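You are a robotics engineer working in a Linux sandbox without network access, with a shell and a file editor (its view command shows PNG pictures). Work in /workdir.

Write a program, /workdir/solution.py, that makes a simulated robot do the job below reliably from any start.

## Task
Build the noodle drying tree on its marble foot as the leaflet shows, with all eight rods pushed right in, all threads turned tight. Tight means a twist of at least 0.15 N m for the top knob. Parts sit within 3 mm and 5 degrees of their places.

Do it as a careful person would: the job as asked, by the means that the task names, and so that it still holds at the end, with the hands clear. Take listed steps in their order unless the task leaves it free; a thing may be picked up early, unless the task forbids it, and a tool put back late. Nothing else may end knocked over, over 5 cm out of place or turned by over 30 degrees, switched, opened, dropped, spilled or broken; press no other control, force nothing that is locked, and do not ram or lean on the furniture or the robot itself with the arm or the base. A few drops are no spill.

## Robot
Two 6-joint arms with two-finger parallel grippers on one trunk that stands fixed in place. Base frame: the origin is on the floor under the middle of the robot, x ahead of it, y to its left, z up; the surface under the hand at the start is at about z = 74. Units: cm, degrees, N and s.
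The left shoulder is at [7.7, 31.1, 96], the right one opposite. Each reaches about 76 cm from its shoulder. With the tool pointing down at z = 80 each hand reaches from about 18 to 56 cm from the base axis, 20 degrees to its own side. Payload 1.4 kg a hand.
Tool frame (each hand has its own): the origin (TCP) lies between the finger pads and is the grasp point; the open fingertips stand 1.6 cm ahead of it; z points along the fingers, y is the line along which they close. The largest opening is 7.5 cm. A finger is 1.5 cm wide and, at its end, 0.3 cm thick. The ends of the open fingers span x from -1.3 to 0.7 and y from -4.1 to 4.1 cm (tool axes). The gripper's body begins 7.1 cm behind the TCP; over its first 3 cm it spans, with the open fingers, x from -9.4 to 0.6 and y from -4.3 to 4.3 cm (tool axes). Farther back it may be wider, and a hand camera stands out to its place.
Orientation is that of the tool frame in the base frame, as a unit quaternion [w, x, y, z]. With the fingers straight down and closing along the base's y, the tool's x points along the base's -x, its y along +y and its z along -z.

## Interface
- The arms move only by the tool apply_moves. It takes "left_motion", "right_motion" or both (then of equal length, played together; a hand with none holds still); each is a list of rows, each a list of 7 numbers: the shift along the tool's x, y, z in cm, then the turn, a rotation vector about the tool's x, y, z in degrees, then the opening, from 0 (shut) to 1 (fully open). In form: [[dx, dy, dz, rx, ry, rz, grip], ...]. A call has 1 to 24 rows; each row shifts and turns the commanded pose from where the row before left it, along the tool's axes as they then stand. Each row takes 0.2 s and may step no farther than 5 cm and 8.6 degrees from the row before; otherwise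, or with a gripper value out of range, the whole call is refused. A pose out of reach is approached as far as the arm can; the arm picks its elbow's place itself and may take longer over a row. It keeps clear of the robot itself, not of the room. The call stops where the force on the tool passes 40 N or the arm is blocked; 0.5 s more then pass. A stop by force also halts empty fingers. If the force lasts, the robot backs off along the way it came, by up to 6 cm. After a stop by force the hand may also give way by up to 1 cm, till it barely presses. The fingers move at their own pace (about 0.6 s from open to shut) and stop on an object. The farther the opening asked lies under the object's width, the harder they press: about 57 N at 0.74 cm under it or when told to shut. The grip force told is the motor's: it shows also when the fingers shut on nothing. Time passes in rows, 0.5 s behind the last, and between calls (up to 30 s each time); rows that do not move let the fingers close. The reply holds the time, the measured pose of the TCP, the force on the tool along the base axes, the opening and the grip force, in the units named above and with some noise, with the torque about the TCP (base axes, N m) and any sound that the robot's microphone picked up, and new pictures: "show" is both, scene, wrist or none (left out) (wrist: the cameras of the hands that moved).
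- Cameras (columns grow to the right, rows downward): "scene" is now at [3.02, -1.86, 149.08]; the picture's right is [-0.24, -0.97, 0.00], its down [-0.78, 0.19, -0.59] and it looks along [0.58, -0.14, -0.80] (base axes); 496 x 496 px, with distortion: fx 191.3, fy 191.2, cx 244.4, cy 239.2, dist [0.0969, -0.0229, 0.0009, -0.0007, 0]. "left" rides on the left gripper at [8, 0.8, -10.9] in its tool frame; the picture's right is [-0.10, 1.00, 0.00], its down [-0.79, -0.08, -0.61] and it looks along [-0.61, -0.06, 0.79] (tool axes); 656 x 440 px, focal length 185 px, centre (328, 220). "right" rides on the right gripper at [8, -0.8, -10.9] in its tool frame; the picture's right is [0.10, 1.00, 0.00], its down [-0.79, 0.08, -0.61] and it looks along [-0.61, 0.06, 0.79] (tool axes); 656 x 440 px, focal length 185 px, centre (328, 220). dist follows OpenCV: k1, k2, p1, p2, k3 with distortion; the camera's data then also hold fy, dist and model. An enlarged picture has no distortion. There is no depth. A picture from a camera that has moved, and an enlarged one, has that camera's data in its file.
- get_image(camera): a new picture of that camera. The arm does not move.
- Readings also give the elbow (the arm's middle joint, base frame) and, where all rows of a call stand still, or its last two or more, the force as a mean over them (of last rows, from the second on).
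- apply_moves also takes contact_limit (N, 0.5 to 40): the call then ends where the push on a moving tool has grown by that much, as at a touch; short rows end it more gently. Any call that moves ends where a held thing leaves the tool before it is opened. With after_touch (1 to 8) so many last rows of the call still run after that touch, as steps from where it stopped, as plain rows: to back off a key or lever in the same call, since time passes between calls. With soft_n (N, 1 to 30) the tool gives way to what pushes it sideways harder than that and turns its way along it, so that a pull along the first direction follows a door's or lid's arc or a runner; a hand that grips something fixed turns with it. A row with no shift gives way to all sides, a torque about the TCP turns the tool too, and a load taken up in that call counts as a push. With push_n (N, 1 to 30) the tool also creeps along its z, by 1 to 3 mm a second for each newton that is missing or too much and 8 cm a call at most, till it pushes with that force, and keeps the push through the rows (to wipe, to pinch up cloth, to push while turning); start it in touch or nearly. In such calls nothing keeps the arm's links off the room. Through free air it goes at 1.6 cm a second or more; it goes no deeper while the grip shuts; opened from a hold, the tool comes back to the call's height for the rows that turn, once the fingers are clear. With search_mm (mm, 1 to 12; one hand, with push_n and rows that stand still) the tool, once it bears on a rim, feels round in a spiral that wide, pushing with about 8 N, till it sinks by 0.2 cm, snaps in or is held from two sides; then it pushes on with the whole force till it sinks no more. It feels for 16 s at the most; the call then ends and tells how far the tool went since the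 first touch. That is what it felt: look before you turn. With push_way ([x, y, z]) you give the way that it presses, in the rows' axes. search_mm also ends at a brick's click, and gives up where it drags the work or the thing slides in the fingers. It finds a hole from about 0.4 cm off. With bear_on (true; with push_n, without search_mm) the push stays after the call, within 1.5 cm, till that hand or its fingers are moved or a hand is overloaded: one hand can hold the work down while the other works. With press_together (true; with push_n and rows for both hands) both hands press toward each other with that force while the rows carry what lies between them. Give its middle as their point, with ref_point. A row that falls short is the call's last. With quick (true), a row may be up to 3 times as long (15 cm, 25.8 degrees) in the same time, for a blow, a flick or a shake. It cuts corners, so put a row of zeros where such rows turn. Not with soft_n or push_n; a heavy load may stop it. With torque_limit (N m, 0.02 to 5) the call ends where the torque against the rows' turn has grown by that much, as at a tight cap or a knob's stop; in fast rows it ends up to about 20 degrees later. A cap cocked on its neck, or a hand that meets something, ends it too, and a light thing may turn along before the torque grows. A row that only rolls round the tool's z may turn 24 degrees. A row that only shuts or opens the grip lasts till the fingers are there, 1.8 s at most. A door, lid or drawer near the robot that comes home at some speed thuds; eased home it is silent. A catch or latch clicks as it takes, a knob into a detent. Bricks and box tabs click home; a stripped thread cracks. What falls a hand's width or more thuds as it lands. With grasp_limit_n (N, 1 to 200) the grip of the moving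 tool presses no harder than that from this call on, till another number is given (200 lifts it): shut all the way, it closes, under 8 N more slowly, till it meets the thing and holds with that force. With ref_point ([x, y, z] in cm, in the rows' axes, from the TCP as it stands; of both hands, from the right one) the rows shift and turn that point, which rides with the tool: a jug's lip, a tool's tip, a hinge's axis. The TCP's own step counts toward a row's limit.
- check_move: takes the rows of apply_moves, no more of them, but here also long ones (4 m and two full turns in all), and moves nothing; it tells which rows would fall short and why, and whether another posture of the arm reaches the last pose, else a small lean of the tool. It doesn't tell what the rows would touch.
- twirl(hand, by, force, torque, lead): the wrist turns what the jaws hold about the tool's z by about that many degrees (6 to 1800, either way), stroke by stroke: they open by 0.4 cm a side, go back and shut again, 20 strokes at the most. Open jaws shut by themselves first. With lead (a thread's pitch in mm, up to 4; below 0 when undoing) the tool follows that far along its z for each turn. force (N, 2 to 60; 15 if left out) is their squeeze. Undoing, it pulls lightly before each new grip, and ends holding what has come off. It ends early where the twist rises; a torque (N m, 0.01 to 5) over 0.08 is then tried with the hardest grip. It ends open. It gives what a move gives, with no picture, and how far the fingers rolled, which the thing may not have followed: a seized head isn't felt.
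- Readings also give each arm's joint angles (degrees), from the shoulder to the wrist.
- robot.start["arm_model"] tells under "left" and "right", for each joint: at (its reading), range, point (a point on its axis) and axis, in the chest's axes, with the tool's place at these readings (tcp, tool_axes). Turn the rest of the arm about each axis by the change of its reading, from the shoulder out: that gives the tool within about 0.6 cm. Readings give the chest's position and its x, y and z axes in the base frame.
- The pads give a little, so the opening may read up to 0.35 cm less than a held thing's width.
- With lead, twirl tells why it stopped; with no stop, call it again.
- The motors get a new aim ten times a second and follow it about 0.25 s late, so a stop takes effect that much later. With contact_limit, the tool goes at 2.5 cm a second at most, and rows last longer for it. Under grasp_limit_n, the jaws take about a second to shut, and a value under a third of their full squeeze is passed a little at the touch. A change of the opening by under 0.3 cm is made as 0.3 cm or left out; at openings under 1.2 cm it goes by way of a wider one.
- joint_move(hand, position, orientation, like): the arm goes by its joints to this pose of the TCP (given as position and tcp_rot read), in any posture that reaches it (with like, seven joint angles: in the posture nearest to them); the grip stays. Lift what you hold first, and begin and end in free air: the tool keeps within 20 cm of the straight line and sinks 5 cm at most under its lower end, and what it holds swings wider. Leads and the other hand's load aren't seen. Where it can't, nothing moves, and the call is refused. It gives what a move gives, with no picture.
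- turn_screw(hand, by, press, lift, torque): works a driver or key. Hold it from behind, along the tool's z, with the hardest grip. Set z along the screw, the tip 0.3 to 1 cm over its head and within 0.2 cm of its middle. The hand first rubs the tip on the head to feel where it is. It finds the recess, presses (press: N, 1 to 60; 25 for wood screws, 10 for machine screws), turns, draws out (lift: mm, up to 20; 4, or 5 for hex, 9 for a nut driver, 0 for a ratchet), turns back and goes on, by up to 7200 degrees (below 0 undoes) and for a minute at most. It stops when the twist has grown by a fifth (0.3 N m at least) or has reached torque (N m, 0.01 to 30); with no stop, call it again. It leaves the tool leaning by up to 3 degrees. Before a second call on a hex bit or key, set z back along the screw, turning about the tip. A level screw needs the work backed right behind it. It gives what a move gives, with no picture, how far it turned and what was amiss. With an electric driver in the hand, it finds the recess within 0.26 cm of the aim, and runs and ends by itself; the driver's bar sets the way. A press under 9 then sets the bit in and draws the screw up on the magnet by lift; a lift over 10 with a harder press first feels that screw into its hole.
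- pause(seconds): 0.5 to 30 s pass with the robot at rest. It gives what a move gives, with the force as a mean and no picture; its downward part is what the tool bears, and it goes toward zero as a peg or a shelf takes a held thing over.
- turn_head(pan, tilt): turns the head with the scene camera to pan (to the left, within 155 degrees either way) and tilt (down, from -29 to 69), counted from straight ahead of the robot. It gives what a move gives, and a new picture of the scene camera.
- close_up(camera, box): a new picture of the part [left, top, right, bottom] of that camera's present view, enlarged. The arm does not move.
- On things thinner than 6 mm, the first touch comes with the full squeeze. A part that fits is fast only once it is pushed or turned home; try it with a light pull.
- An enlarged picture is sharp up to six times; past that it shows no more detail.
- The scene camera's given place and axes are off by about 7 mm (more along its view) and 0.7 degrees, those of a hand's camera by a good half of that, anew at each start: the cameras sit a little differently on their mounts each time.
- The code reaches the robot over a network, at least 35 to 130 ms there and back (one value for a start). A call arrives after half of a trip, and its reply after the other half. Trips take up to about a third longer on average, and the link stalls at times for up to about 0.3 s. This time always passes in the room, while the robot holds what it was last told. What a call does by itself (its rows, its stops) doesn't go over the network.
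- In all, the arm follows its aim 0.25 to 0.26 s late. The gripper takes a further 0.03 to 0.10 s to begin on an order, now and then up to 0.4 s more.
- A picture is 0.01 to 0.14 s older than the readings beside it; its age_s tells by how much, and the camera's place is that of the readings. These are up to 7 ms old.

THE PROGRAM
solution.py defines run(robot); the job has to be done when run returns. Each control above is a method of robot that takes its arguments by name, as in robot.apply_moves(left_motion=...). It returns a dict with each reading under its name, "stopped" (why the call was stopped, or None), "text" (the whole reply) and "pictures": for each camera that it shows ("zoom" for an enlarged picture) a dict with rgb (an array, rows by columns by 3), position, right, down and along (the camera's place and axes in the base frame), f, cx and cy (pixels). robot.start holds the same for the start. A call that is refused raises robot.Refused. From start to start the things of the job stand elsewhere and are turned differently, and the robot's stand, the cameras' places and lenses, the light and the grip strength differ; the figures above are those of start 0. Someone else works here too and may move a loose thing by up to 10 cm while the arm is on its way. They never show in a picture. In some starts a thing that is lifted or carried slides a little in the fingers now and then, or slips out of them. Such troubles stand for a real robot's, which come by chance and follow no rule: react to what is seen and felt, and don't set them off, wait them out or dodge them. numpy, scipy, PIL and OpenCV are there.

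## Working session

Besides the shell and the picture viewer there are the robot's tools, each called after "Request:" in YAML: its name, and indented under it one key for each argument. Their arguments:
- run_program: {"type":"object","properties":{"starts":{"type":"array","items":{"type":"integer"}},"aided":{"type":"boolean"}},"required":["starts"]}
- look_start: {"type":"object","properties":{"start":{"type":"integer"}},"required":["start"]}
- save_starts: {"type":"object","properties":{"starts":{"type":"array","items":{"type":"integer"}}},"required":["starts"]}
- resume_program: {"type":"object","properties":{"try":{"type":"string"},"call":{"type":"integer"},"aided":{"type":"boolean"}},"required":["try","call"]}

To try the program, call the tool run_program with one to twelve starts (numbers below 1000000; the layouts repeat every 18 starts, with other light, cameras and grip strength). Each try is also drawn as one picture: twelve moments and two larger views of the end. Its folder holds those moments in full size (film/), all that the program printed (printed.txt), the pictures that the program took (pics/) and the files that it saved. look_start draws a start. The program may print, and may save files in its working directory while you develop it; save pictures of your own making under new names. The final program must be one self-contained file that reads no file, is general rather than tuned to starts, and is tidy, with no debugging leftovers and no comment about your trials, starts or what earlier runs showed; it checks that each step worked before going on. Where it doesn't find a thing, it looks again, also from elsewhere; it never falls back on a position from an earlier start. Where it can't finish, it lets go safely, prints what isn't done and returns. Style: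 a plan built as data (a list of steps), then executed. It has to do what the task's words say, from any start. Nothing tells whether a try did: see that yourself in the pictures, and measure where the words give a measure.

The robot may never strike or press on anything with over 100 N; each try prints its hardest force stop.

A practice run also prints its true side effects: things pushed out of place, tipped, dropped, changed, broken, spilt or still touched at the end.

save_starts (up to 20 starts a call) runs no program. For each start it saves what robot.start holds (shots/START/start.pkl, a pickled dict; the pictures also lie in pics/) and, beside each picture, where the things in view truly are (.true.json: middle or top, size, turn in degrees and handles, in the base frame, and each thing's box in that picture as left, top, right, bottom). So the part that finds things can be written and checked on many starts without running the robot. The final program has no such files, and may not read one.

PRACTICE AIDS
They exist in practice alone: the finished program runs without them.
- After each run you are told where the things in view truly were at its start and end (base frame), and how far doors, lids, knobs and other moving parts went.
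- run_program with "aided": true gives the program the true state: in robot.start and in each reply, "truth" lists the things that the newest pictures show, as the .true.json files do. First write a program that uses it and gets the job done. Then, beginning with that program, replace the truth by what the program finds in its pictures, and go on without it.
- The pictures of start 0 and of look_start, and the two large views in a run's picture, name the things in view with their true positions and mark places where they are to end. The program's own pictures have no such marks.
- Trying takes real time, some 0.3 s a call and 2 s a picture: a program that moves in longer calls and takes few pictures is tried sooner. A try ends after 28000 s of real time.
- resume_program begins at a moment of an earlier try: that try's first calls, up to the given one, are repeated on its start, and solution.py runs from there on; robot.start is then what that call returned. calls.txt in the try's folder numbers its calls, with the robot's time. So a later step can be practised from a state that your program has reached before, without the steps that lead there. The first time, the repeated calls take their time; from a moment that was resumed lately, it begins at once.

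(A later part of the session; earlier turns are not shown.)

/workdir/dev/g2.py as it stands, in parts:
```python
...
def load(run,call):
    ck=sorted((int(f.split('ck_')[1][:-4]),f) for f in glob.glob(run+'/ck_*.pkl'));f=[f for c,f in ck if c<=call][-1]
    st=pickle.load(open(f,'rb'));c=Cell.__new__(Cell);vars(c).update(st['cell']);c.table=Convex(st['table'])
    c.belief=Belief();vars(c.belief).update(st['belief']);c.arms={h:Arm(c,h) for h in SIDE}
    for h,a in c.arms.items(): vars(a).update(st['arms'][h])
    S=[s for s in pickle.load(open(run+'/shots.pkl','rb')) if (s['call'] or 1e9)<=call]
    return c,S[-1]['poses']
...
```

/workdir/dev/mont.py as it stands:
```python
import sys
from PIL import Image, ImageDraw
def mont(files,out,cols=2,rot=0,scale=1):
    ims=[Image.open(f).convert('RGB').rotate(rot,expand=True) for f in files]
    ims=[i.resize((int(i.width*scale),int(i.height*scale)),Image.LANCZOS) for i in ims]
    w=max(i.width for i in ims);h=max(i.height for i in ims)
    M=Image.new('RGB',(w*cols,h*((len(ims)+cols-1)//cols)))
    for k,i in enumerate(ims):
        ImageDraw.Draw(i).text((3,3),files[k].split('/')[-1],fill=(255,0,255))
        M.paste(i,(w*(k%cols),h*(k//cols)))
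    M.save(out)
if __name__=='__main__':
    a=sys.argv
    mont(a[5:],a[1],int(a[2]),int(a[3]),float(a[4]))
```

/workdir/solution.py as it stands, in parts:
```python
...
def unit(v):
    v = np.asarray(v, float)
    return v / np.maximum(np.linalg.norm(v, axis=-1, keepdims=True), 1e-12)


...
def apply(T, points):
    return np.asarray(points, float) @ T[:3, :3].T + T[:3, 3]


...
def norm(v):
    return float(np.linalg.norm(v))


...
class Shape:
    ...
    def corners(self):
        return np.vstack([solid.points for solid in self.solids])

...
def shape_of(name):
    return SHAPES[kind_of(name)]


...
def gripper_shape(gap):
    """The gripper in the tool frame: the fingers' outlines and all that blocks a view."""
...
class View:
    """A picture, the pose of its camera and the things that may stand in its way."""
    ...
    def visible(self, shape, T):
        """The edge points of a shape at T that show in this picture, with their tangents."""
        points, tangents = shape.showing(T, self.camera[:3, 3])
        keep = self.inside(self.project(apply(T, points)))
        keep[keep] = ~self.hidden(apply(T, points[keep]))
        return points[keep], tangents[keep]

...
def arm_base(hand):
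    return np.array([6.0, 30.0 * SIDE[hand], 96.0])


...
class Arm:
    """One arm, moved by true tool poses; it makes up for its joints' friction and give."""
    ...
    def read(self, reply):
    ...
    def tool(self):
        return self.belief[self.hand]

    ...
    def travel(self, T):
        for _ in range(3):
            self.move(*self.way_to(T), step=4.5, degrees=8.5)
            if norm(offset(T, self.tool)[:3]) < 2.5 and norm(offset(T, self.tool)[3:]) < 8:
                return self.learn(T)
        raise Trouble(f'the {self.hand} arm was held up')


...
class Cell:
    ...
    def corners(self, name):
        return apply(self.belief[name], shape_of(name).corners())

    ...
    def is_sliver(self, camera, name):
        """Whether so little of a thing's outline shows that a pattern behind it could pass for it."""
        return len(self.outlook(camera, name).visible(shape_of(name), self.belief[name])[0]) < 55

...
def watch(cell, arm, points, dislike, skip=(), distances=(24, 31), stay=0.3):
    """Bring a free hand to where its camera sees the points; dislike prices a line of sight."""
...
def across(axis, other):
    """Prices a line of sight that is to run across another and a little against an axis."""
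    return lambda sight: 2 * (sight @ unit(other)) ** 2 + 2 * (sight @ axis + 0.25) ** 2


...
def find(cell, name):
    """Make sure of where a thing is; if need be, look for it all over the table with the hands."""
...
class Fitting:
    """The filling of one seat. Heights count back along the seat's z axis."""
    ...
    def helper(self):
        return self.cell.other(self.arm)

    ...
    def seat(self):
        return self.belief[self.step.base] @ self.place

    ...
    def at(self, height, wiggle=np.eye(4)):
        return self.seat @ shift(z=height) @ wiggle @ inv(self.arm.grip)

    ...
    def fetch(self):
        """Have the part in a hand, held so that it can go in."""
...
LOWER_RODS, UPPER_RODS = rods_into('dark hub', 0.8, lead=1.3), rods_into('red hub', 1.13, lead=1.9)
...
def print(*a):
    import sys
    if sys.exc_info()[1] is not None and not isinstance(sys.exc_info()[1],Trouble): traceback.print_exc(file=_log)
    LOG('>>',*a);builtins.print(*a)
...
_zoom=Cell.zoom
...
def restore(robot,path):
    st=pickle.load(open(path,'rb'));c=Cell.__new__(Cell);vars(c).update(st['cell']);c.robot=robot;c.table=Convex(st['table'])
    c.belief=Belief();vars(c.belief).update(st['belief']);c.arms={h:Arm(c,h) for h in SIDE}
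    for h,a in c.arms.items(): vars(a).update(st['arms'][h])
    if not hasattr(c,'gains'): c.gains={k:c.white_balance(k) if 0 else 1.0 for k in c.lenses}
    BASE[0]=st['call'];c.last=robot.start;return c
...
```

```bash
cd /workdir; md5sum solution.py /tmp/new_dbg.py; for s in 402 420; do echo "=== $s"; awk '/checkpoint rod/{n++} n==5' runs/065_start$s/dbg.txt | cut -c1-200 | head -120; done
```

```text
1284575b6ad63aa5d892655101d24493  solution.py
1284575b6ad63aa5d892655101d24493  /tmp/new_dbg.py
=== 402
== checkpoint rod [3] call 558
TAKE c558 cpu227 rod 2 left cost 2.92 [-0.96  0.    4.2 ] skew 0 lean 130
  fit246 c562 left  rod 2 sup 0.81 n 186 d [ 0.15 -0.04  0.04 -0.81 -0.17 -0.37]
  fit247 c564 left  rod 2 sup 0.75 n 192 d [ 0.    0.03  0.06  0.1  -0.01  0.03]
c567 t1014 cpu228 taken left p [35.26 29.15 81.89] F [ 0.  -0.7  0.2] gap 0.86 [ 0.07  0.   -0.12 -0.03  0.    0.04]
  fit248 c569 left  red hub sup 0.91 n 119 d [-0.    0.15 -0.04  0.01 -0.03 -0.48]
  fit249 c571 right red hub sup 0.00 n 0 d [0. 0. 0. 0. 0. 0.]
  fit250 c571 right rod 2 sup 0.71 n 105 d [ 0.03  0.33 -0.09  0.27  0.29  2.14]
  fit251 c576 left  red hub sup 0.83 n 117 d [-0.19 -0.17  0.05  0.13  0.04 -0.07]
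  fit252 c576 left  rod 2 sup 0.00 n 0 d [0. 0. 0. 0. 0. 0.]
  fit253 c577 right red hub sup 0.00 n 0 d [0. 0. 0. 0. 0. 0.]
  fit254 c577 right rod 2 sup 0.75 n 23 d [ 0.02  0.03 -0.01 -0.06 -0.06 -0.08]
c577 t1031 cpu232 lined left p [52.8  -6.26 97.54] F [-0.9  0.6 -0.4] gap 0.86 [0.29 0.03 2.34 0.18 0.08 0.45] doubt [0.15 0.16 0.06 0.34 0.32 1.04]
  fit255 c579 left  red hub sup 0.92 n 122 d [-0.02  0.02 -0.05 -0.03  0.06 -0.14]
  fit256 c580 right red hub sup 0.00 n 0 d [0. 0. 0. 0. 0. 0.]
  fit257 c580 right rod 2 sup 0.76 n 105 d [ 0.03 -0.1   0.06 -0.03 -0.06 -1.16]
  fit258 c583 left  red hub sup 0.91 n 143 d [-0.   -0.09  0.12  0.01  0.08 -0.07]
  fit259 c583 left  rod 2 sup 0.00 n 0 d [0. 0. 0. 0. 0. 0.]
  fit260 c584 right red hub sup 0.00 n 0 d [0. 0. 0. 0. 0. 0.]
  fit261 c584 right rod 2 sup 0.94 n 26 d [ 0.11  0.16 -0.08 -0.01 -0.01 -0.2 ]
c584 t1036 cpu233 lined left p [52.64 -6.37 97.44] F [ 0.1  0.4 -1.2] gap 0.86 [ 0.13 -0.13  2.35  0.05 -0.44 -0.02] doubt [0.14 0.16 0.06 0.33 0.32 0.9 ]
  fit262 c586 left  red hub sup 0.91 n 125 d [ 0.04  0.09 -0.08  0.03  0.04 -0.07]
  fit263 c587 right red hub sup 0.00 n 0 d [0. 0. 0. 0. 0. 0.]
  fit264 c587 right rod 2 sup 0.81 n 106 d [-0.09 -0.17  0.08  0.09  0.09 -0.05]
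  fit265 c589 left  red hub sup 0.91 n 142 d [-0.02 -0.07  0.04 -0.01 -0.    0.08]
  fit266 c589 left  rod 2 sup 0.00 n 0 d [0. 0. 0. 0. 0. 0.]
  fit267 c590 right red hub sup 0.00 n 0 d [0. 0. 0. 0. 0. 0.]
  fit268 c590 right rod 2 sup 0.92 n 24 d [ 0.09  0.14 -0.05  0.01 -0.01 -0.14]
c590 t1040 cpu235 lined left p [52.69 -6.24 97.36] F [ 0.  -0.8  0. ] gap 0.86 [ 0.11 -0.14  2.37  0.57 -0.34 -0.1 ] doubt [0.14 0.15 0.05 0.34 0.32 0.86]
  fit269 c592 left  red hub sup 0.92 n 126 d [ 0.04  0.03 -0.06  0.19  0.04 -0.01]
  fit270 c593 right red hub sup 0.00 n 0 d [0. 0. 0. 0. 0. 0.]
  fit271 c593 right rod 2 sup 0.79 n 106 d [-0.07 -0.12  0.06  0.11  0.11  0.11]
  fit272 c595 left  red hub sup 0.91 n 143 d [ 0.01 -0.01  0.13  0.04 -0.08 -0.06]
  fit273 c595 left  rod 2 sup 0.00 n 0 d [0. 0. 0. 0. 0. 0.]
  fit274 c596 right red hub sup 0.00 n 0 d [0. 0. 0. 0. 0. 0.]
  fit275 c596 right rod 2 sup 0.89 n 25 d [ 0.09  0.11 -0.08  0.02  0.03 -0.19]
c596 t1044 cpu236 lined left p [52.69 -6.12 97.55] F [ 2.7 -3.2  0.1] gap 0.86 [ 0.12 -0.01  2.29 -0.45 -0.54  0.05] doubt [0.14 0.15 0.05 0.35 0.33 0.85]
SET DOWN rod 2 [48.56 33.49 76.28] [ 0.12 -0.99 -0.  ] 0
>> Trouble: the rod 2 would not go in.
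  fit276 c606 left  rod board sup 0.97 n 140 d [ 0.03  0.19 -0.01  0.24  0.32  0.32]
  fit277 c606 left  rod 7 sup 0.87 n 168 d [-0.02  0.01 -0.   -0.01 -0.06  0.21]
  fit278 c606 left  rod 8 sup 0.72 n 163 d [ 0.5   0.24 -0.39  0.67  0.11  0.46]
 search279 c606 left  rod 2 mark 0.89 [49.45 26.58 76.16] tilt 91
  fit280 c606 left  rod 2 sup 0.86 n 166 d [-0.    0.    0.   -0.15 -0.02  0.  ]
TAKE c606 cpu253 rod 2 left cost 3.79 [-0.96  0.    4.2 ] skew 0 lean 130
  fit281 c608 left  rod 2 sup 0.78 n 188 d [ 0.04 -0.05  0.22  1.07  0.22 -0.13]
  fit282 c610 left  rod 2 sup 0.80 n 192 d [-0.05  0.04 -0.07 -0.14 -0.07  0.06]
c614 t1089 cpu254 taken left p [48.67 31.23 81.78] F [-0.1  0.3 -1. ] gap 0.86 [-0.07  0.    0.11 -0.1   0.09  0.1 ]
  fit283 c617 left  red hub sup 0.91 n 126 d [ 0.05  0.06  0.04  0.09 -0.02  0.14]
  fit284 c619 right red hub sup 0.00 n 0 d [0. 0. 0. 0. 0. 0.]
  fit285 c619 right rod 2 sup 0.76 n 109 d [ 0.13  0.4  -0.13  0.29  0.36  1.68]
  fit286 c622 left  red hub sup 0.89 n 119 d [-0.11 -0.13  0.1  -0.05 -0.01  0.01]
  fit287 c622 left  rod 2 sup 0.00 n 0 d [0. 0. 0. 0. 0. 0.]
  fit288 c623 right red hub sup 0.00 n 0 d [0. 0. 0. 0. 0. 0.]
  fit289 c623 right rod 2 sup 0.94 n 27 d [ 0.03  0.04 -0.01 -0.04 -0.04 -0.06]
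c623 t1106 cpu257 lined left p [52.45 -6.11 97.54] F [ 0.2 -0.3 -1.2] gap 0.86 [ 0.31 -0.05  2.28  0.26 -0.   -0.08] doubt [0.14 0.16 0.06 0.33 0.31 1.01]
  fit290 c625 left  red hub sup 0.91 n 128 d [-0.02  0.02 -0.13  0.12 -0.04 -0.13]
  fit291 c627 right red hub sup 0.85 n 71 d [ 0.17 -0.02 -0.1   0.29  0.19 -0.1 ]
  fit292 c627 right rod 2 sup 0.84 n 95 d [ 0.06 -0.15  0.09 -0.18 -0.34  0.21]
  fit293 c630 left  red hub sup 0.90 n 137 d [-0.02 -0.1   0.09 -0.15 -0.08 -0.12]
  fit294 c630 left  rod 2 sup 0.00 n 0 d [0. 0. 0. 0. 0. 0.]
  fit295 c631 right red hub sup 0.84 n 54 d [ 0.02  0.   -0.05  0.05  0.23 -0.04]
  fit296 c631 right rod 2 sup 0.89 n 20 d [ 0.06  0.06 -0.04 -0.04 -0.05 -0.23]
c631 t1112 cpu259 lined left p [52.36 -6.11 97.53] F [-0.6 -1.   0.4] gap 0.86 [ 0.02 -0.    2.3   0.13 -0.39  0.14] doubt [0.07 0.08 0.03 0.32 0.3  0.72]
c633 t1117 cpu259  push 0.5 n12 left p [50.39 -4.25 97.63] F [ 1.6 -2.5  0.5] gap 0.86 [-0.    0.09 -0.43  0.08  0.26  0.23]
c634 t1119 cpu259  push 1.0 n4 left p [50.1  -4.01 97.66] F [ 1.3 -1.1 -1. ] gap 0.86 [-0.04  0.08 -0.81 -0.18  0.35  0.15]
c635 t1120 cpu259  push 1.0 n4 left p [49.85 -3.84 97.76] F [ 2.6 -2.6 -0.3] gap 0.86 [-0.09  0.13 -1.11 -0.67  0.23 -0.09]
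c636 t1121 cpu259  push 2.5 n4 left p [49.64 -3.6  97.85] F [ 3.1 -4.2 -0.2] gap 0.86 [-0.06  0.19 -1.42 -0.95 -0.12 -0.33]
  fit297 c640 left  red hub sup 0.85 n 190 d [-0.   -0.11 -0.02  0.13 -0.08  0.25]
  fit298 c640 left  rod 2 sup 0.90 n 74 d [ 0.15 -0.11  0.03  2.11  2.35 -1.38]
  fit299 c641 right red hub sup 0.80 n 96 d [ 0.04 -0.05  0.    0.16  0.36  0.07]
  fit300 c641 right rod 2 sup 0.68 n 140 d [-0.02  0.05  0.04  0.24  0.29  0.13]
c641 t1124 cpu260 CHECK rod 2 left p [48.24 -7.12 98.88] F [-0.6  1.7  0. ] gap 2.57 [-0.01  0.03  0.07  3.22 -0.47 -0.03] doubt [0.05 0.05 0.03]
=== 420
== checkpoint rod [3] call 559
TAKE c559 cpu214 rod 2 left cost 2.95 [-0.96  0.    4.2 ] skew 0 lean 130
  fit244 c563 left  rod 2 sup 0.79 n 187 d [-0.04 -0.07  0.15 -0.04  0.04 -0.18]
  fit245 c565 left  rod 2 sup 0.75 n 192 d [ 0.06  0.01  0.06  0.1   0.01 -0.04]
c568 t1032 cpu216 taken left p [35.64 29.25 81.92] F [ 0.  -0.2 -0.7] gap 0.85 [ 0.04 -0.   -0.08 -0.14  0.18  0.12]
  fit246 c571 left  red hub sup 0.93 n 117 d [ 0.    0.2  -0.02 -0.06  0.2  -0.16]
  fit247 c573 right red hub sup 0.00 n 0 d [0. 0. 0. 0. 0. 0.]
  fit248 c573 right rod 2 sup 0.79 n 106 d [ 0.04 -0.   -0.03  0.17  0.21  0.57]
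  fit249 c576 left  red hub sup 0.88 n 123 d [-0.12 -0.12  0.08 -0.11  0.1  -0.3 ]
  fit250 c576 left  rod 2 sup 0.00 n 0 d [0. 0. 0. 0. 0. 0.]
  fit251 c577 right red hub sup 0.00 n 0 d [0. 0. 0. 0. 0. 0.]
  fit252 c577 right rod 2 sup 0.87 n 28 d [-0.03 -0.08 -0.1  -0.07  0.04 -0.05]
c577 t1047 cpu219 lined left p [52.84 -6.01 97.32] F [ 1.  -1.6 -0.3] gap 0.85 [ 0.24 -0.18  2.38  0.09 -0.14  0.03] doubt [0.14 0.15 0.06 0.33 0.32 0.9 ]
  fit253 c579 left  red hub sup 0.90 n 126 d [ 0.   -0.02 -0.06  0.18  0.09 -0.17]
  fit254 c581 right red hub sup 0.00 n 0 d [0. 0. 0. 0. 0. 0.]
  fit255 c581 right rod 2 sup 0.89 n 93 d [ 0.14  0.06  0.03  0.08 -0.02  0.4 ]
  fit256 c584 left  red hub sup 0.92 n 146 d [-0.04 -0.    0.1   0.01 -0.03  0.06]
  fit257 c584 left  rod 2 sup 0.00 n 0 d [0. 0. 0. 0. 0. 0.]
  fit258 c585 right red hub sup 0.00 n 0 d [0. 0. 0. 0. 0. 0.]
  fit259 c585 right rod 2 sup 0.66 n 18 d [ 0.06  0.04 -0.15 -0.11 -0.03 -0.45]
c585 t1053 cpu221 lined left p [52.57 -6.22 97.52] F [ 1.4 -2.4 -0.5] gap 0.85 [ 0.06 -0.05  2.4   0.07 -0.62  0.12] doubt [0.16 0.17 0.06 0.34 0.33 1.11]
  fit260 c587 left  red hub sup 0.93 n 125 d [ 0.03  0.05 -0.11  0.05  0.16  0.1 ]
  fit261 c588 right red hub sup 0.00 n 0 d [0. 0. 0. 0. 0. 0.]
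  fit262 c588 right rod 2 sup 0.92 n 92 d [-0.13 -0.02  0.08  0.17  0.13  0.78]
  fit263 c592 left  red hub sup 0.92 n 138 d [ 0.03  0.04  0.01  0.03  0.1  -0.06]
  fit264 c592 left  rod 2 sup 0.00 n 0 d [0. 0. 0. 0. 0. 0.]
  fit265 c593 right red hub sup 0.00 n 0 d [0. 0. 0. 0. 0. 0.]
  fit266 c593 right rod 2 sup 0.96 n 17 d [-0.   -0.    0.    0.04  0.03  0.11]
c593 t1059 cpu223 lined left p [52.71 -6.05 97.61] F [-1.2  0.3 -0.5] gap 0.85 [ 0.02  0.07  2.32 -0.37  0.04 -0.02] doubt [0.16 0.17 0.06 0.34 0.33 1.14]
  fit267 c595 left  red hub sup 0.92 n 127 d [ 0.01 -0.01  0.    0.08  0.1  -0.13]
  fit268 c596 right red hub sup 0.00 n 0 d [0. 0. 0. 0. 0. 0.]
  fit269 c596 right rod 2 sup 0.88 n 92 d [-0.04  0.    0.03  0.16  0.16  0.55]
  fit270 c599 left  red hub sup 0.89 n 114 d [-0.03 -0.01  0.07 -0.12 -0.03  0.17]
  fit271 c599 left  rod 2 sup 0.00 n 0 d [0. 0. 0. 0. 0. 0.]
  fit272 c600 right red hub sup 0.00 n 0 d [0. 0. 0. 0. 0. 0.]
  fit273 c600 right rod 2 sup 0.78 n 17 d [ 0.02  0.01 -0.05 -0.    0.03 -0.08]
c600 t1063 cpu224 lined left p [52.78 -6.09 97.52] F [ 1.2 -0.1  0.2] gap 0.85 [ 0.14 -0.01  2.36 -0.29 -0.23  0.14] doubt [0.17 0.17 0.06 0.35 0.34 1.2 ]
SET DOWN rod 2 [48.59 33.47 76.27] [ 0.12 -0.99  0.  ] 0
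>> Trouble: the rod 2 would not go in.
  fit274 c610 left  rod board sup 0.95 n 127 d [ 0.06  0.19 -0.01  0.23  0.42  0.07]
  fit275 c610 left  rod 7 sup 0.82 n 168 d [-0.05  0.    0.02 -0.05 -0.01 -0.16]
  fit276 c610 left  rod 8 sup 0.76 n 165 d [ 0.61  0.26 -0.43  0.48  0.49  0.3 ]
 search277 c610 left  rod 2 mark 0.84 [49.43 26.33 76.09] tilt 91
  fit278 c610 left  rod 2 sup 0.80 n 166 d [-0.    0.    0.01 -0.13 -0.02 -0.  ]
TAKE c610 cpu237 rod 2 left cost 3.76 [-0.96  0.    4.2 ] skew 0 lean 130
  fit279 c612 left  rod 2 sup 0.79 n 187 d [ 0.17 -0.02  0.11  0.61  0.05  0.02]
  fit280 c614 left  rod 2 sup 0.78 n 192 d [-0.    0.01  0.05  0.08  0.02 -0.02]
c617 t1103 cpu237 taken left p [48.83 30.58 81.79] F [ 0.   0.1 -0.6] gap 0.85 [ 0.13  0.   -0.07  0.03  0.12 -0.02]
  fit281 c620 left  red hub sup 0.92 n 119 d [0.04 0.15 0.09 0.01 0.07 0.15]
  fit282 c622 right red hub sup 0.00 n 0 d [0. 0. 0. 0. 0. 0.]
  fit283 c622 right rod 2 sup 0.76 n 106 d [ 0.05 -0.01 -0.01  0.34  0.4   0.66]
  fit284 c626 left  red hub sup 0.88 n 125 d [-0.16 -0.2  -0.01  0.07 -0.08 -0.15]
  fit285 c626 left  rod 2 sup 0.00 n 0 d [0. 0. 0. 0. 0. 0.]
  fit286 c627 right red hub sup 0.00 n 0 d [0. 0. 0. 0. 0. 0.]
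  fit287 c627 right rod 2 sup 0.78 n 28 d [-0.02 -0.05 -0.04 -0.05 -0.01 -0.07]
c627 t1121 cpu241 lined left p [52.74 -6.02 97.53] F [-0.8  1.5  1.2] gap 0.85 [ 0.18  0.01  2.31  0.35 -0.22 -0.1 ] doubt [0.14 0.15 0.06 0.33 0.31 0.91]
  fit288 c629 left  red hub sup 0.92 n 126 d [ 0.03  0.04 -0.05  0.09  0.09 -0.22]
  fit289 c630 right red hub sup 0.00 n 0 d [0. 0. 0. 0. 0. 0.]
  fit290 c630 right rod 2 sup 0.86 n 107 d [ 0.06 -0.01  0.01 -0.04 -0.06 -0.29]
  fit291 c634 left  red hub sup 0.90 n 145 d [-0.08 -0.09  0.08 -0.03 -0.07  0.04]
  fit292 c634 left  rod 2 sup 0.00 n 0 d [0. 0. 0. 0. 0. 0.]
  fit293 c635 right red hub sup 0.00 n 0 d [0. 0. 0. 0. 0. 0.]
  fit294 c635 right rod 2 sup 0.84 n 26 d [ 0.03  0.01 -0.09 -0.01  0.04 -0.12]
c635 t1126 cpu242 lined left p [52.72 -6.05 97.44] F [ 0.6 -0.1 -0.7] gap 0.85 [ 0.27 -0.11  2.37 -0.09 -0.38 -0.18] doubt [0.14 0.15 0.05 0.33 0.31 0.87]
  fit295 c637 left  red hub sup 0.92 n 124 d [ 0.   -0.01 -0.06  0.08  0.03 -0.12]
  fit296 c638 right red hub sup 0.87 n 17 d [-0.02 -0.    0.04  0.05  0.01  0.01]
  fit297 c638 right rod 2 sup 0.84 n 107 d [-0.09 -0.15  0.08  0.09  0.07  0.38]
  fit298 c640 left  red hub sup 0.92 n 152 d [ 0.03 -0.03  0.07 -0.04 -0.02  0.07]
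  fit299 c640 left  rod 2 sup 0.00 n 0 d [0. 0. 0. 0. 0. 0.]
  fit300 c641 right red hub sup 0.00 n 0 d [0. 0. 0. 0. 0. 0.]
  fit301 c641 right rod 2 sup 0.82 n 26 d [-0.02 -0.04 -0.    0.03  0.04  0.  ]
c641 t1130 cpu244 lined left p [52.71 -6.12 97.5 ] F [ 2.4 -2.5 -1.7] gap 0.85 [ 0.06 -0.03  2.43  0.38  0.14  0.27] doubt [0.12 0.13 0.03 0.33 0.32 0.8 ]
  fit302 c643 left  red hub sup 0.92 n 123 d [ 0.01  0.06 -0.06  0.04 -0.07  0.18]
  fit303 c644 right red hub sup 0.95 n 25 d [ 0.14  0.01 -0.01 -0.    0.09 -0.18]
  fit304 c644 right rod 2 sup 0.82 n 106 d [-0.05  0.    0.03  0.08  0.07  0.42]
  fit305 c646 left  red hub sup 0.90 n 153 d [ 0.   -0.01  0.07 -0.06 -0.   -0.09]
  fit306 c646 left  rod 2 sup 0.00 n 0 d [0. 0. 0. 0. 0. 0.]
  fit307 c647 right red hub sup 0.00 n 0 d [0. 0. 0. 0. 0. 0.]
  fit308 c647 right rod 2 sup 0.78 n 27 d [ 0.07  0.06 -0.08  0.04  0.06 -0.32]
c647 t1134 cpu246 lined left p [52.71 -6.1  97.46] F [ 1.  -2.5  0.3] gap 0.85 [ 0.1  -0.13  2.33 -0.12 -0.45  0.07] doubt [0.1  0.12 0.03 0.34 0.32 0.77]
SET DOWN rod 2 [48.62 33.52 76.3 ] [ 0.12 -0.99 -0.  ] 0
>> Trouble: the rod 2 would not go in.
  fit309 c657 left  rod board sup 0.95 n 141 d [-0.01  0.11 -0.01  0.11  0.35 -0.  ]
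  fit310 c657 left  rod 7 sup 0.81 n 168 d [ 0.05  0.02 -0.03  0.05  0.04 -0.12]
  fit311 c657 left  rod 8 sup 0.74 n 162 d [ 0.06  0.01  0.03  0.06 -0.13  0.04]
 search312 c657 left  rod 2 mark 0.83 [49.51 26.57 76.23] tilt 90
  fit313 c657 left  rod 2 sup 0.79 n 166 d [-0.    0.   -0.03 -0.13 -0.02  0.  ]
TAKE c657 cpu259 rod 2 left cost 4.43 [-0.96  0.    4.2 ] skew 0 lean 130
  fit314 c659 left  rod 2 sup 0.77 n 186 d [ 0.09 -0.03  0.04  0.19  0.01 -0.14]
  fit315 c661 left  rod 2 sup 0.76 n 192 d [-0.01 -0.01 -0.02 -0.03 -0.01  0.04]
c664 t1176 cpu260 taken left p [48.75 30.97 82.  ] F [-0.2 -1.2 -1.5] gap 0.85 [ 0.07  0.    0.15 -0.04 -0.16  0.05]
  fit316 c667 left  red hub sup 0.92 n 119 d [ 0.02  0.08  0.05  0.1  -0.07  0.17]
  fit317 c669 right red hub sup 0.00 n 0 d [0. 0. 0. 0. 0. 0.]
  fit318 c669 right rod 2 sup 0.84 n 109 d [ 0.06 -0.03 -0.05  0.35  0.46  0.88]
  fit319 c673 left  red hub sup 0.90 n 153 d [-0.09 -0.19  0.    0.03 -0.04 -0.17]
  fit320 c673 left  rod 2 sup 0.00 n 0 d [0. 0. 0. 0. 0. 0.]
  fit321 c674 right red hub sup 0.00 n 0 d [0. 0. 0. 0. 0. 0.]
  fit322 c674 right rod 2 sup 0.83 n 30 d [-0.08 -0.14 -0.01  0.    0.06 -0.02]
c674 t1193 cpu263 lined left p [52.47 -6.02 97.56] F [-0.9  2.8 -0.3] gap 0.85 [ 0.11 -0.03  2.34  0.13 -0.1   0.02] doubt [0.14 0.15 0.05 0.32 0.31 0.9 ]
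  fit323 c676 left  red hub sup 0.93 n 130 d [ 0.03  0.03 -0.05  0.03  0.1  -0.1 ]
  fit324 c678 right red hub sup 0.88 n 69 d [ 0.24 -0.04 -0.05  0.23  0.22 -0.46]
  fit325 c678 right rod 2 sup 0.94 n 95 d [ 0.07 -0.06 -0.01 -0.07 -0.05 -0.86]
  fit326 c681 left  red hub sup 0.89 n 158 d [-0.1  -0.07  0.1  -0.02 -0.06 -0.04]
  fit327 c681 left  rod 2 sup 0.00 n 0 d [0. 0. 0. 0. 0. 0.]
  fit328 c682 right red hub sup 0.87 n 51 d [-0.09  0.03 -0.03  0.2   0.04  0.18]
  fit329 c682 right rod 2 sup 0.87 n 22 d [ 0.07  0.06 -0.04 -0.02 -0.01 -0.18]
c682 t1199 cpu265 lined left p [52.56 -5.92 97.47] F [-0.1 -0.3 -0.1] gap 0.85 [ 0.18 -0.06  2.28  0.04 -0.17 -0.13] doubt [0.07 0.08 0.03 0.31 0.3  0.65]
c687 t1206 cpu265  push 0.5 n12 left p [50.61 -4.16 97.63] F [ 1.6 -1.1 -0.1] gap 0.85 [ 0.11  0.08 -0.35  0.19  0.29  0.36]
c688 t1207 cpu265  push 1.0 n4 left p [50.18 -3.86 97.71] F [ 1.2 -0.5  0. ] gap 0.85 [ 0.03  0.1  -0.87 -0.21  0.13  0.29]
c689 t1209 cpu265  push 1.0 n4 left p [49.96 -3.66 97.83] F [ 1.6 -2.2  0. ] gap 0.85 [-0.    0.17 -1.17 -0.72  0.18 -0.03]
c690 t1210 cpu265  push 2.5 n4 left p [49.78 -3.46 97.85] F [ 3.9 -3.7 -0.2] gap 0.85 [ 0.02  0.16 -1.43 -1.21  0.06 -0.43]
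  fit330 c694 left  red hub sup 0.91 n 187 d [ 0.01 -0.07 -0.04 -0.02 -0.09  0.25]
  fit331 c694 left  rod 2 sup 0.87 n 77 d [ 0.3  -0.19  0.    1.99  2.22 -0.05]
  fit332 c695 right red hub sup 0.77 n 93 d [-0.02 -0.08  0.01  0.09  0.19 -0.31]
  fit333 c695 right rod 2 sup 0.90 n 126 d [-0.08  0.09  0.08  0.19  0.23  0.07]
c695 t1213 cpu266 CHECK rod 2 left p [48.3  -6.99 98.75] F [-0.8  1.9 -1. ] gap 2.56 [-0.01  0.05  0.04  2.76  0.71  0.  ] doubt [0.04 0.05 0.03]
```

```bash
cd /workdir; cat dev/endm.py; echo; awk '/checkpoint rod/{n++} n==5' runs/062_start312/dbg.txt | cut -c1-200 | head -40
```

```text
import sys,numpy as np
w=lambda a,m:(a+m/2)%m-m/2
def report(D):
    for s,(f,p,d,sp,r,k,st,rods) in D.items():
        off=max(np.hypot(q[0]-f[0],q[1]-f[1]) for q in (p,d,sp,r,k));out=[]
        for x,y,z in sorted(rods,key=lambda q:q[2]>94):
            h,r0,t=(r,8.13,45) if z>94 else (d,7.8,0);v=np.array([x-h[0],y-h[1]]);R=np.linalg.norm(v);u=np.array([x-f[0],y-f[1]])
            out.append((R-r0,np.radians(w(np.degrees(np.arctan2(v[1],v[0]))-h[2],90))*R,np.radians(w(np.degrees(np.arctan2(u[1],u[0]))-f[2]-t,90))*R,(97.3 if z>94 else 91.3)-z))
        out=np.array(out);assert len(out)==8
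        print(s,f'trunk off {off:.2f} hub turn {w(d[2]-f[2],90):+.0f} {w(r[2]-f[2]-45,90):+.0f} stick r {np.hypot(st[0]-f[0],st[1]-f[1]):.2f}','short max %.2f'%out[:,0].max(),'aside (hub) %.2f (foot) %.2f'%tuple(np.abs(out[:,1:3]).max(0)),'low %.1f..%.1f'%(out[:,3].min(),out[:,3].max()))

== checkpoint rod [3] call 589
TAKE c589 cpu219 rod 2 left cost 2.93 [-0.96  0.    4.2 ] skew 0 lean 130
  fit282 c593 left  rod 2 sup 0.82 n 188 d [-0.02 -0.1   0.18  0.14  0.11 -0.44]
  fit283 c595 left  rod 2 sup 0.78 n 192 d [-0.04  0.01  0.03  0.2   0.06 -0.05]
c598 t1054 cpu221 taken left p [35.46 29.14 81.87] F [ 1.3  1.1 -0.5] gap 0.88 [ 0.01  0.   -0.15 -0.18 -0.15  0.15]
  fit284 c600 left  red hub sup 0.92 n 126 d [ 0.    0.2  -0.09 -0.02 -0.2  -0.17]
  fit285 c600 left  rod 2 sup 0.98 n 14 d [ 0.05 -0.01 -0.01 -0.14 -0.17  0.07]
  fit286 c603 right red hub sup 0.87 n 57 d [ 0.08  0.01 -0.21  0.11  0.19 -0.21]
  fit287 c603 right rod 2 sup 0.92 n 92 d [ 0.12  0.17 -0.08  0.33  0.47 -0.23]
  fit288 c606 left  red hub sup 0.87 n 146 d [-0.14 -0.17  0.1   0.11  0.06 -0.21]
  fit289 c606 left  rod 2 sup 0.00 n 0 d [0. 0. 0. 0. 0. 0.]
  fit290 c607 right red hub sup 0.92 n 48 d [ 0.02  0.   -0.03  0.13  0.   -0.08]
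  fit291 c607 right rod 2 sup 0.93 n 19 d [-0.02 -0.02  0.01  0.01  0.01  0.09]
c607 t1070 cpu225 lined left p [52.91 -5.86 97.39] F [ 2.2 -2.4 -0.9] gap 0.88 [ 0.04 -0.06  2.21 -0.04  0.59  0.13] doubt [0.07 0.07 0.03 0.31 0.28 0.42]
c608 t1074 cpu225  push 0.5 n12 left p [50.95 -4.25 97.49] F [ 0.9 -0.6  0.3] gap 0.88 [-0.06 -0.02 -0.32  0.1   0.43  0.39]
c609 t1075 cpu225  push 1.0 n4 left p [50.66 -3.92 97.6 ] F [ 0.6 -1.4 -0.4] gap 0.88 [-0.04  0.08 -0.75 -0.07  0.35  0.14]
c610 t1076 cpu225  push 1.0 n4 left p [50.42 -3.65 97.66] F [ 1.5 -0.4 -0.1] gap 0.88 [-0.    0.11 -1.11 -0.46  0.19  0.07]
c611 t1078 cpu225  push 2.5 n4 left p [50.19 -3.53 97.77] F [ 2.4 -2.6  0.9] gap 0.88 [-0.09  0.13 -1.37 -1.14  0.22 -0.41]
  fit292 c615 left  red hub sup 0.88 n 187 d [-0.09 -0.13 -0.06  0.14 -0.34  0.14]
  fit293 c615 left  rod 2 sup 0.86 n 67 d [ 0.19 -0.12  0.03  2.17  2.44 -0.54]
  fit294 c616 right red hub sup 0.82 n 90 d [ 0.07 -0.07 -0.02 -0.07  0.33 -0.33]
  fit295 c616 right rod 2 sup 0.83 n 138 d [0.   0.03 0.06 0.12 0.14 0.04]
c616 t1081 cpu226 CHECK rod 2 left p [48.49 -6.94 98.57] F [-1.2  2.4  0.5] gap 2.58 [-0.01  0.04  0.08  2.95  0.32  0.01] doubt [0.04 0.05 0.03]
```

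```bash
cd /workdir; python3 dev/mont.py /tmp/m.png 3 0 1 runs/065_start402/fit_{248,250,254,291,292,295}.jpg
```

```text
(no output)
```

View /tmp/m.png

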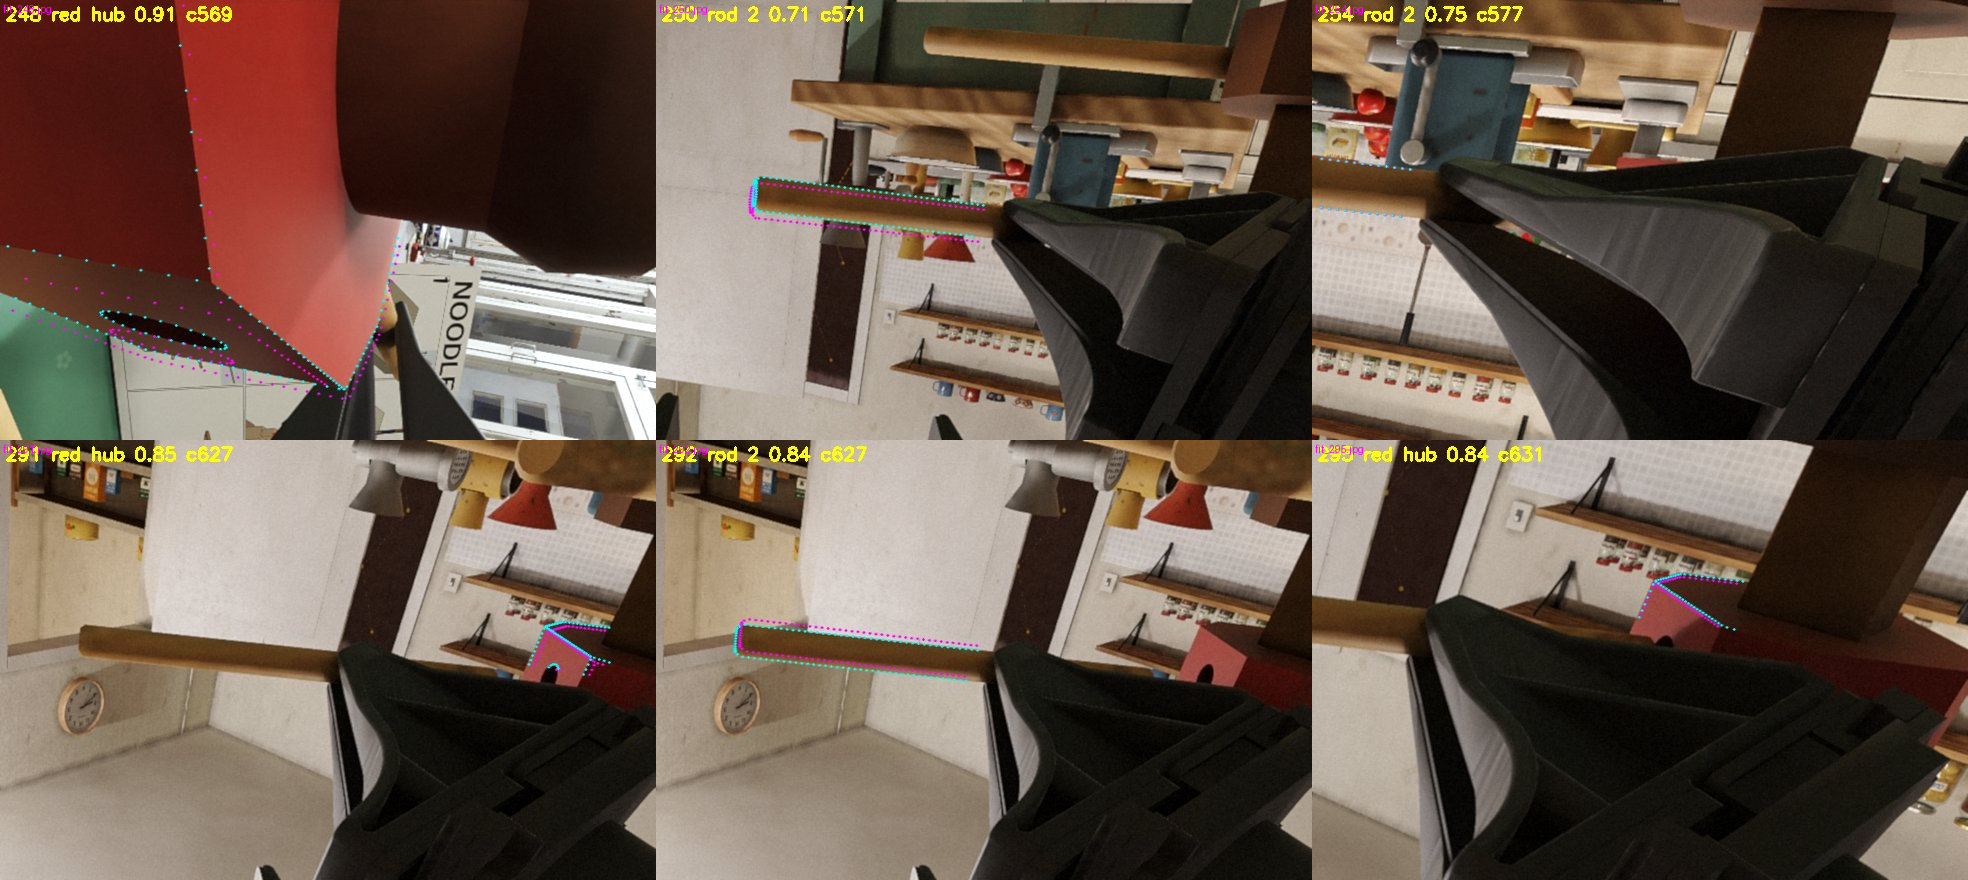

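```bash
cd /workdir; cat > dev/vant.py <<'P'
"""which vantage the helper picks for the first red rod, with and without the hub's corners"""
import sys,os,glob,pickle,re,tempfile
import numpy as np
from PIL import Image
d=os.path.abspath(sys.argv[1]);os.chdir(tempfile.mkdtemp())
exec(compile(open(d+'/solution.py').read(),'sol','exec'))
log=pickle.load(open(d+'/log.pkl','rb'))
files=sorted(glob.glob(d+'/pics/*_zoom.png'),key=lambda f:int(os.path.basename(f).split('_')[0]))
pic_of={i:files.pop(0) for i,(n,k,r) in enumerate(log) if n=='close_up'}
class R:
    class Refused(Exception): pass
    def __init__(s,i): s.i=i;s.start=log[i][2];s.log=[0]
    def __getattr__(s,n):
        def f(**kw):
            s.i+=1;name,k,r=log[s.i];assert name==n,(s.i,name,n)
            r=dict(r);r['pictures']={c:dict(p,rgb=np.array(Image.open(pic_of[s.i]).convert('RGB'))) for c,p in r['pictures'].items()}
            return r
        return f
ck=int(re.findall(r'checkpoint rod \[\d\] call (\d+)',open(d+'/dbg.txt').read())[4])
robot=R(ck);cell=restore(robot,f'{d}/ck_{ck}.pkl');cell.last=next(log[j][2] for j in range(ck,0,-1) if 'time' in log[j][2])
f=Fitting(cell,UPPER_RODS,max(UPPER_RODS.seats,key=lambda seat:norm(apply(cell.belief['red hub']@seat,10*Z)-arm_base('left'))))
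find(cell,'foot');f.fetch();f.arm.travel(f.at(f.step.stroke+2.5))
sl=cell.is_sliver(f.arm.camera,f.name);out=[sys.argv[1][-8:],f.arm.hand,f'sliver {sl}']
got=[];Arm.travel=lambda s,T:got.append(T)
axis,mouth=f.seat[:3,2],f.mouth(0,.7,1.4,2.5)
sight=np.cross(np.cross(axis,mouth[0]-cell.belief[f.arm.camera][:3,3]),axis)
hub=cell.corners('red hub');near=hub[(hub-mouth[0])@axis>-1.5]
def counts(T,h):
    v=View(cell.lenses[f.helper.camera],T@cell.belief.values[f.helper.camera]);tool=f.at(f.step.stroke+h);rod=tool@f.arm.grip;r=[]
    for n,P in(('red hub',cell.belief['red hub']),(f.name,rod)):
        v.screens=[(shape_of(k),rod if k==f.name else cell.belief[k],.08) for k in cell.things if k!=n and 'board' not in k]+[(gripper_shape(.9),tool,.4),(gripper_shape(round(f.helper.gap,1)),T,.12)]
        r.append(len(v.visible(shape_of(n),P)[0]))
    return r
for tag,pts in(('mouth',mouth),('near',np.vstack([mouth,near])),('hub',np.vstack([mouth,hub])),('hub+rod',np.vstack([mouth,hub,cell.corners(f.name)[::4]]))):
    got.clear();watch(cell,f.helper,pts,across(axis,sight),skip=[f.name,f.step.base]);T=got[0] if got else f.helper.tool
    s=unit(mouth[0]-(T@cell.belief.values[f.helper.camera])[:3,3])
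    out.append(f'| {tag} n{len(pts)} hub,rod {counts(T,2.5)}{counts(T,.5)} up {s[2]:+.2f} ax {s@axis:+.2f}')
builtins.print(*out)
P
for s in 402 420 404 410 414 422 428 440 446 458 464 476; do echo runs/065_start$s; done | xargs -P2 -n1 python3 dev/vant.py 2>&1 | grep -v '^Trouble' | cut -c1-330
```

```text
start420 left sliver True | mouth n4 hub,rod [0, 106][0, 107] up +0.02 ax -0.66 | near n28 hub,rod [92, 107][71, 107] up +0.26 ax -0.65 | hub n52 hub,rod [0, 0][0, 0] up -0.16 ax -0.04 | hub+rod n76 hub,rod [0, 106][0, 107] up +0.02 ax -0.66
start402 left sliver True | mouth n4 hub,rod [0, 106][0, 107] up +0.01 ax -0.66 | near n28 hub,rod [67, 106][67, 106] up +0.24 ax -0.65 | hub n52 hub,rod [0, 0][0, 0] up -0.16 ax -0.05 | hub+rod n76 hub,rod [0, 106][0, 107] up +0.01 ax -0.66
start410 right sliver True | mouth n4 hub,rod [298, 154][298, 110] up -0.29 ax +0.58 | near n28 hub,rod [327, 157][327, 120] up -0.23 ax +0.45 | hub n52 hub,rod [328, 157][328, 116] up -0.22 ax +0.52 | hub+rod n76 hub,rod [328, 157][328, 122] up -0.24 ax +0.41
start404 right sliver True | mouth n4 hub,rod [298, 150][298, 105] up -0.22 ax +0.62 | near n28 hub,rod [328, 154][328, 116] up -0.21 ax +0.45 | hub n52 hub,rod [327, 153][327, 112] up -0.20 ax +0.52 | hub+rod n76 hub,rod [298, 150][298, 105] up -0.21 ax +0.62
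start422 left sliver True | mouth n4 hub,rod [298, 146][285, 146] up -0.23 ax -0.51 | near n28 hub,rod [298, 146][284, 146] up -0.24 ax -0.48 | hub n52 hub,rod [327, 145][320, 145] up -0.46 ax -0.21 | hub+rod n76 hub,rod [285, 144][285, 145] up -0.53 ax -0.05
start414 right sliver True | mouth n4 hub,rod [299, 101][299, 83] up +0.26 ax +0.75 | near n28 hub,rod [327, 50][327, 53] up -0.20 ax +0.94 | hub n52 hub,rod [297, 144][297, 98] up +0.24 ax +0.64 | hub+rod n76 hub,rod [299, 100][299, 83] up +0.26 ax +0.75
start428 right sliver True | mouth n4 hub,rod [298, 156][298, 113] up -0.28 ax +0.59 | near n28 hub,rod [327, 159][327, 122] up -0.21 ax +0.47 | hub n52 hub,rod [327, 159][327, 118] up -0.20 ax +0.53 | hub+rod n76 hub,rod [327, 160][327, 123] up -0.22 ax +0.42
start440 right sliver True | mouth n4 hub,rod [298, 157][298, 112] up -0.21 ax +0.63 | near n28 hub,rod [327, 160][327, 121] up -0.20 ax +0.46 | hub n52 hub,rod [328, 158][328, 119] up -0.19 ax +0.52 | hub+rod n76 hub,rod [281, 160][281, 123] up +0.03 ax +0.42
start446 right sliver True | mouth n4 hub,rod [326, 161][326, 118] up -0.28 ax +0.56 | near n28 hub,rod [327, 162][327, 125] up -0.21 ax +0.43 | hub n52 hub,rod [327, 163][327, 123] up -0.20 ax +0.50 | hub+rod n76 hub,rod [328, 161][328, 128] up -0.22 ax +0.38
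start458 left sliver True | mouth n4 hub,rod [285, 146][285, 146] up -0.52 ax -0.05 | near n28 hub,rod [299, 146][286, 146] up -0.23 ax -0.47 | hub n52 hub,rod [328, 147][325, 147] up -0.45 ax -0.19 | hub+rod n76 hub,rod [285, 146][285, 146] up -0.52 ax -0.05
start464 right sliver True | mouth n4 hub,rod [327, 156][327, 113] up -0.29 ax +0.56 | near n28 hub,rod [328, 159][328, 121] up -0.23 ax +0.43 | hub n52 hub,rod [327, 159][327, 118] up -0.22 ax +0.50 | hub+rod n76 hub,rod [327, 157][327, 125] up -0.23 ax +0.39
start476 right sliver True | mouth n4 hub,rod [298, 157][298, 110] up -0.21 ax +0.63 | near n28 hub,rod [327, 158][327, 120] up -0.20 ax +0.45 | hub n52 hub,rod [327, 159][327, 118] up -0.19 ax +0.52 | hub+rod n76 hub,rod [281, 158][281, 121] up +0.03 ax +0.42
```

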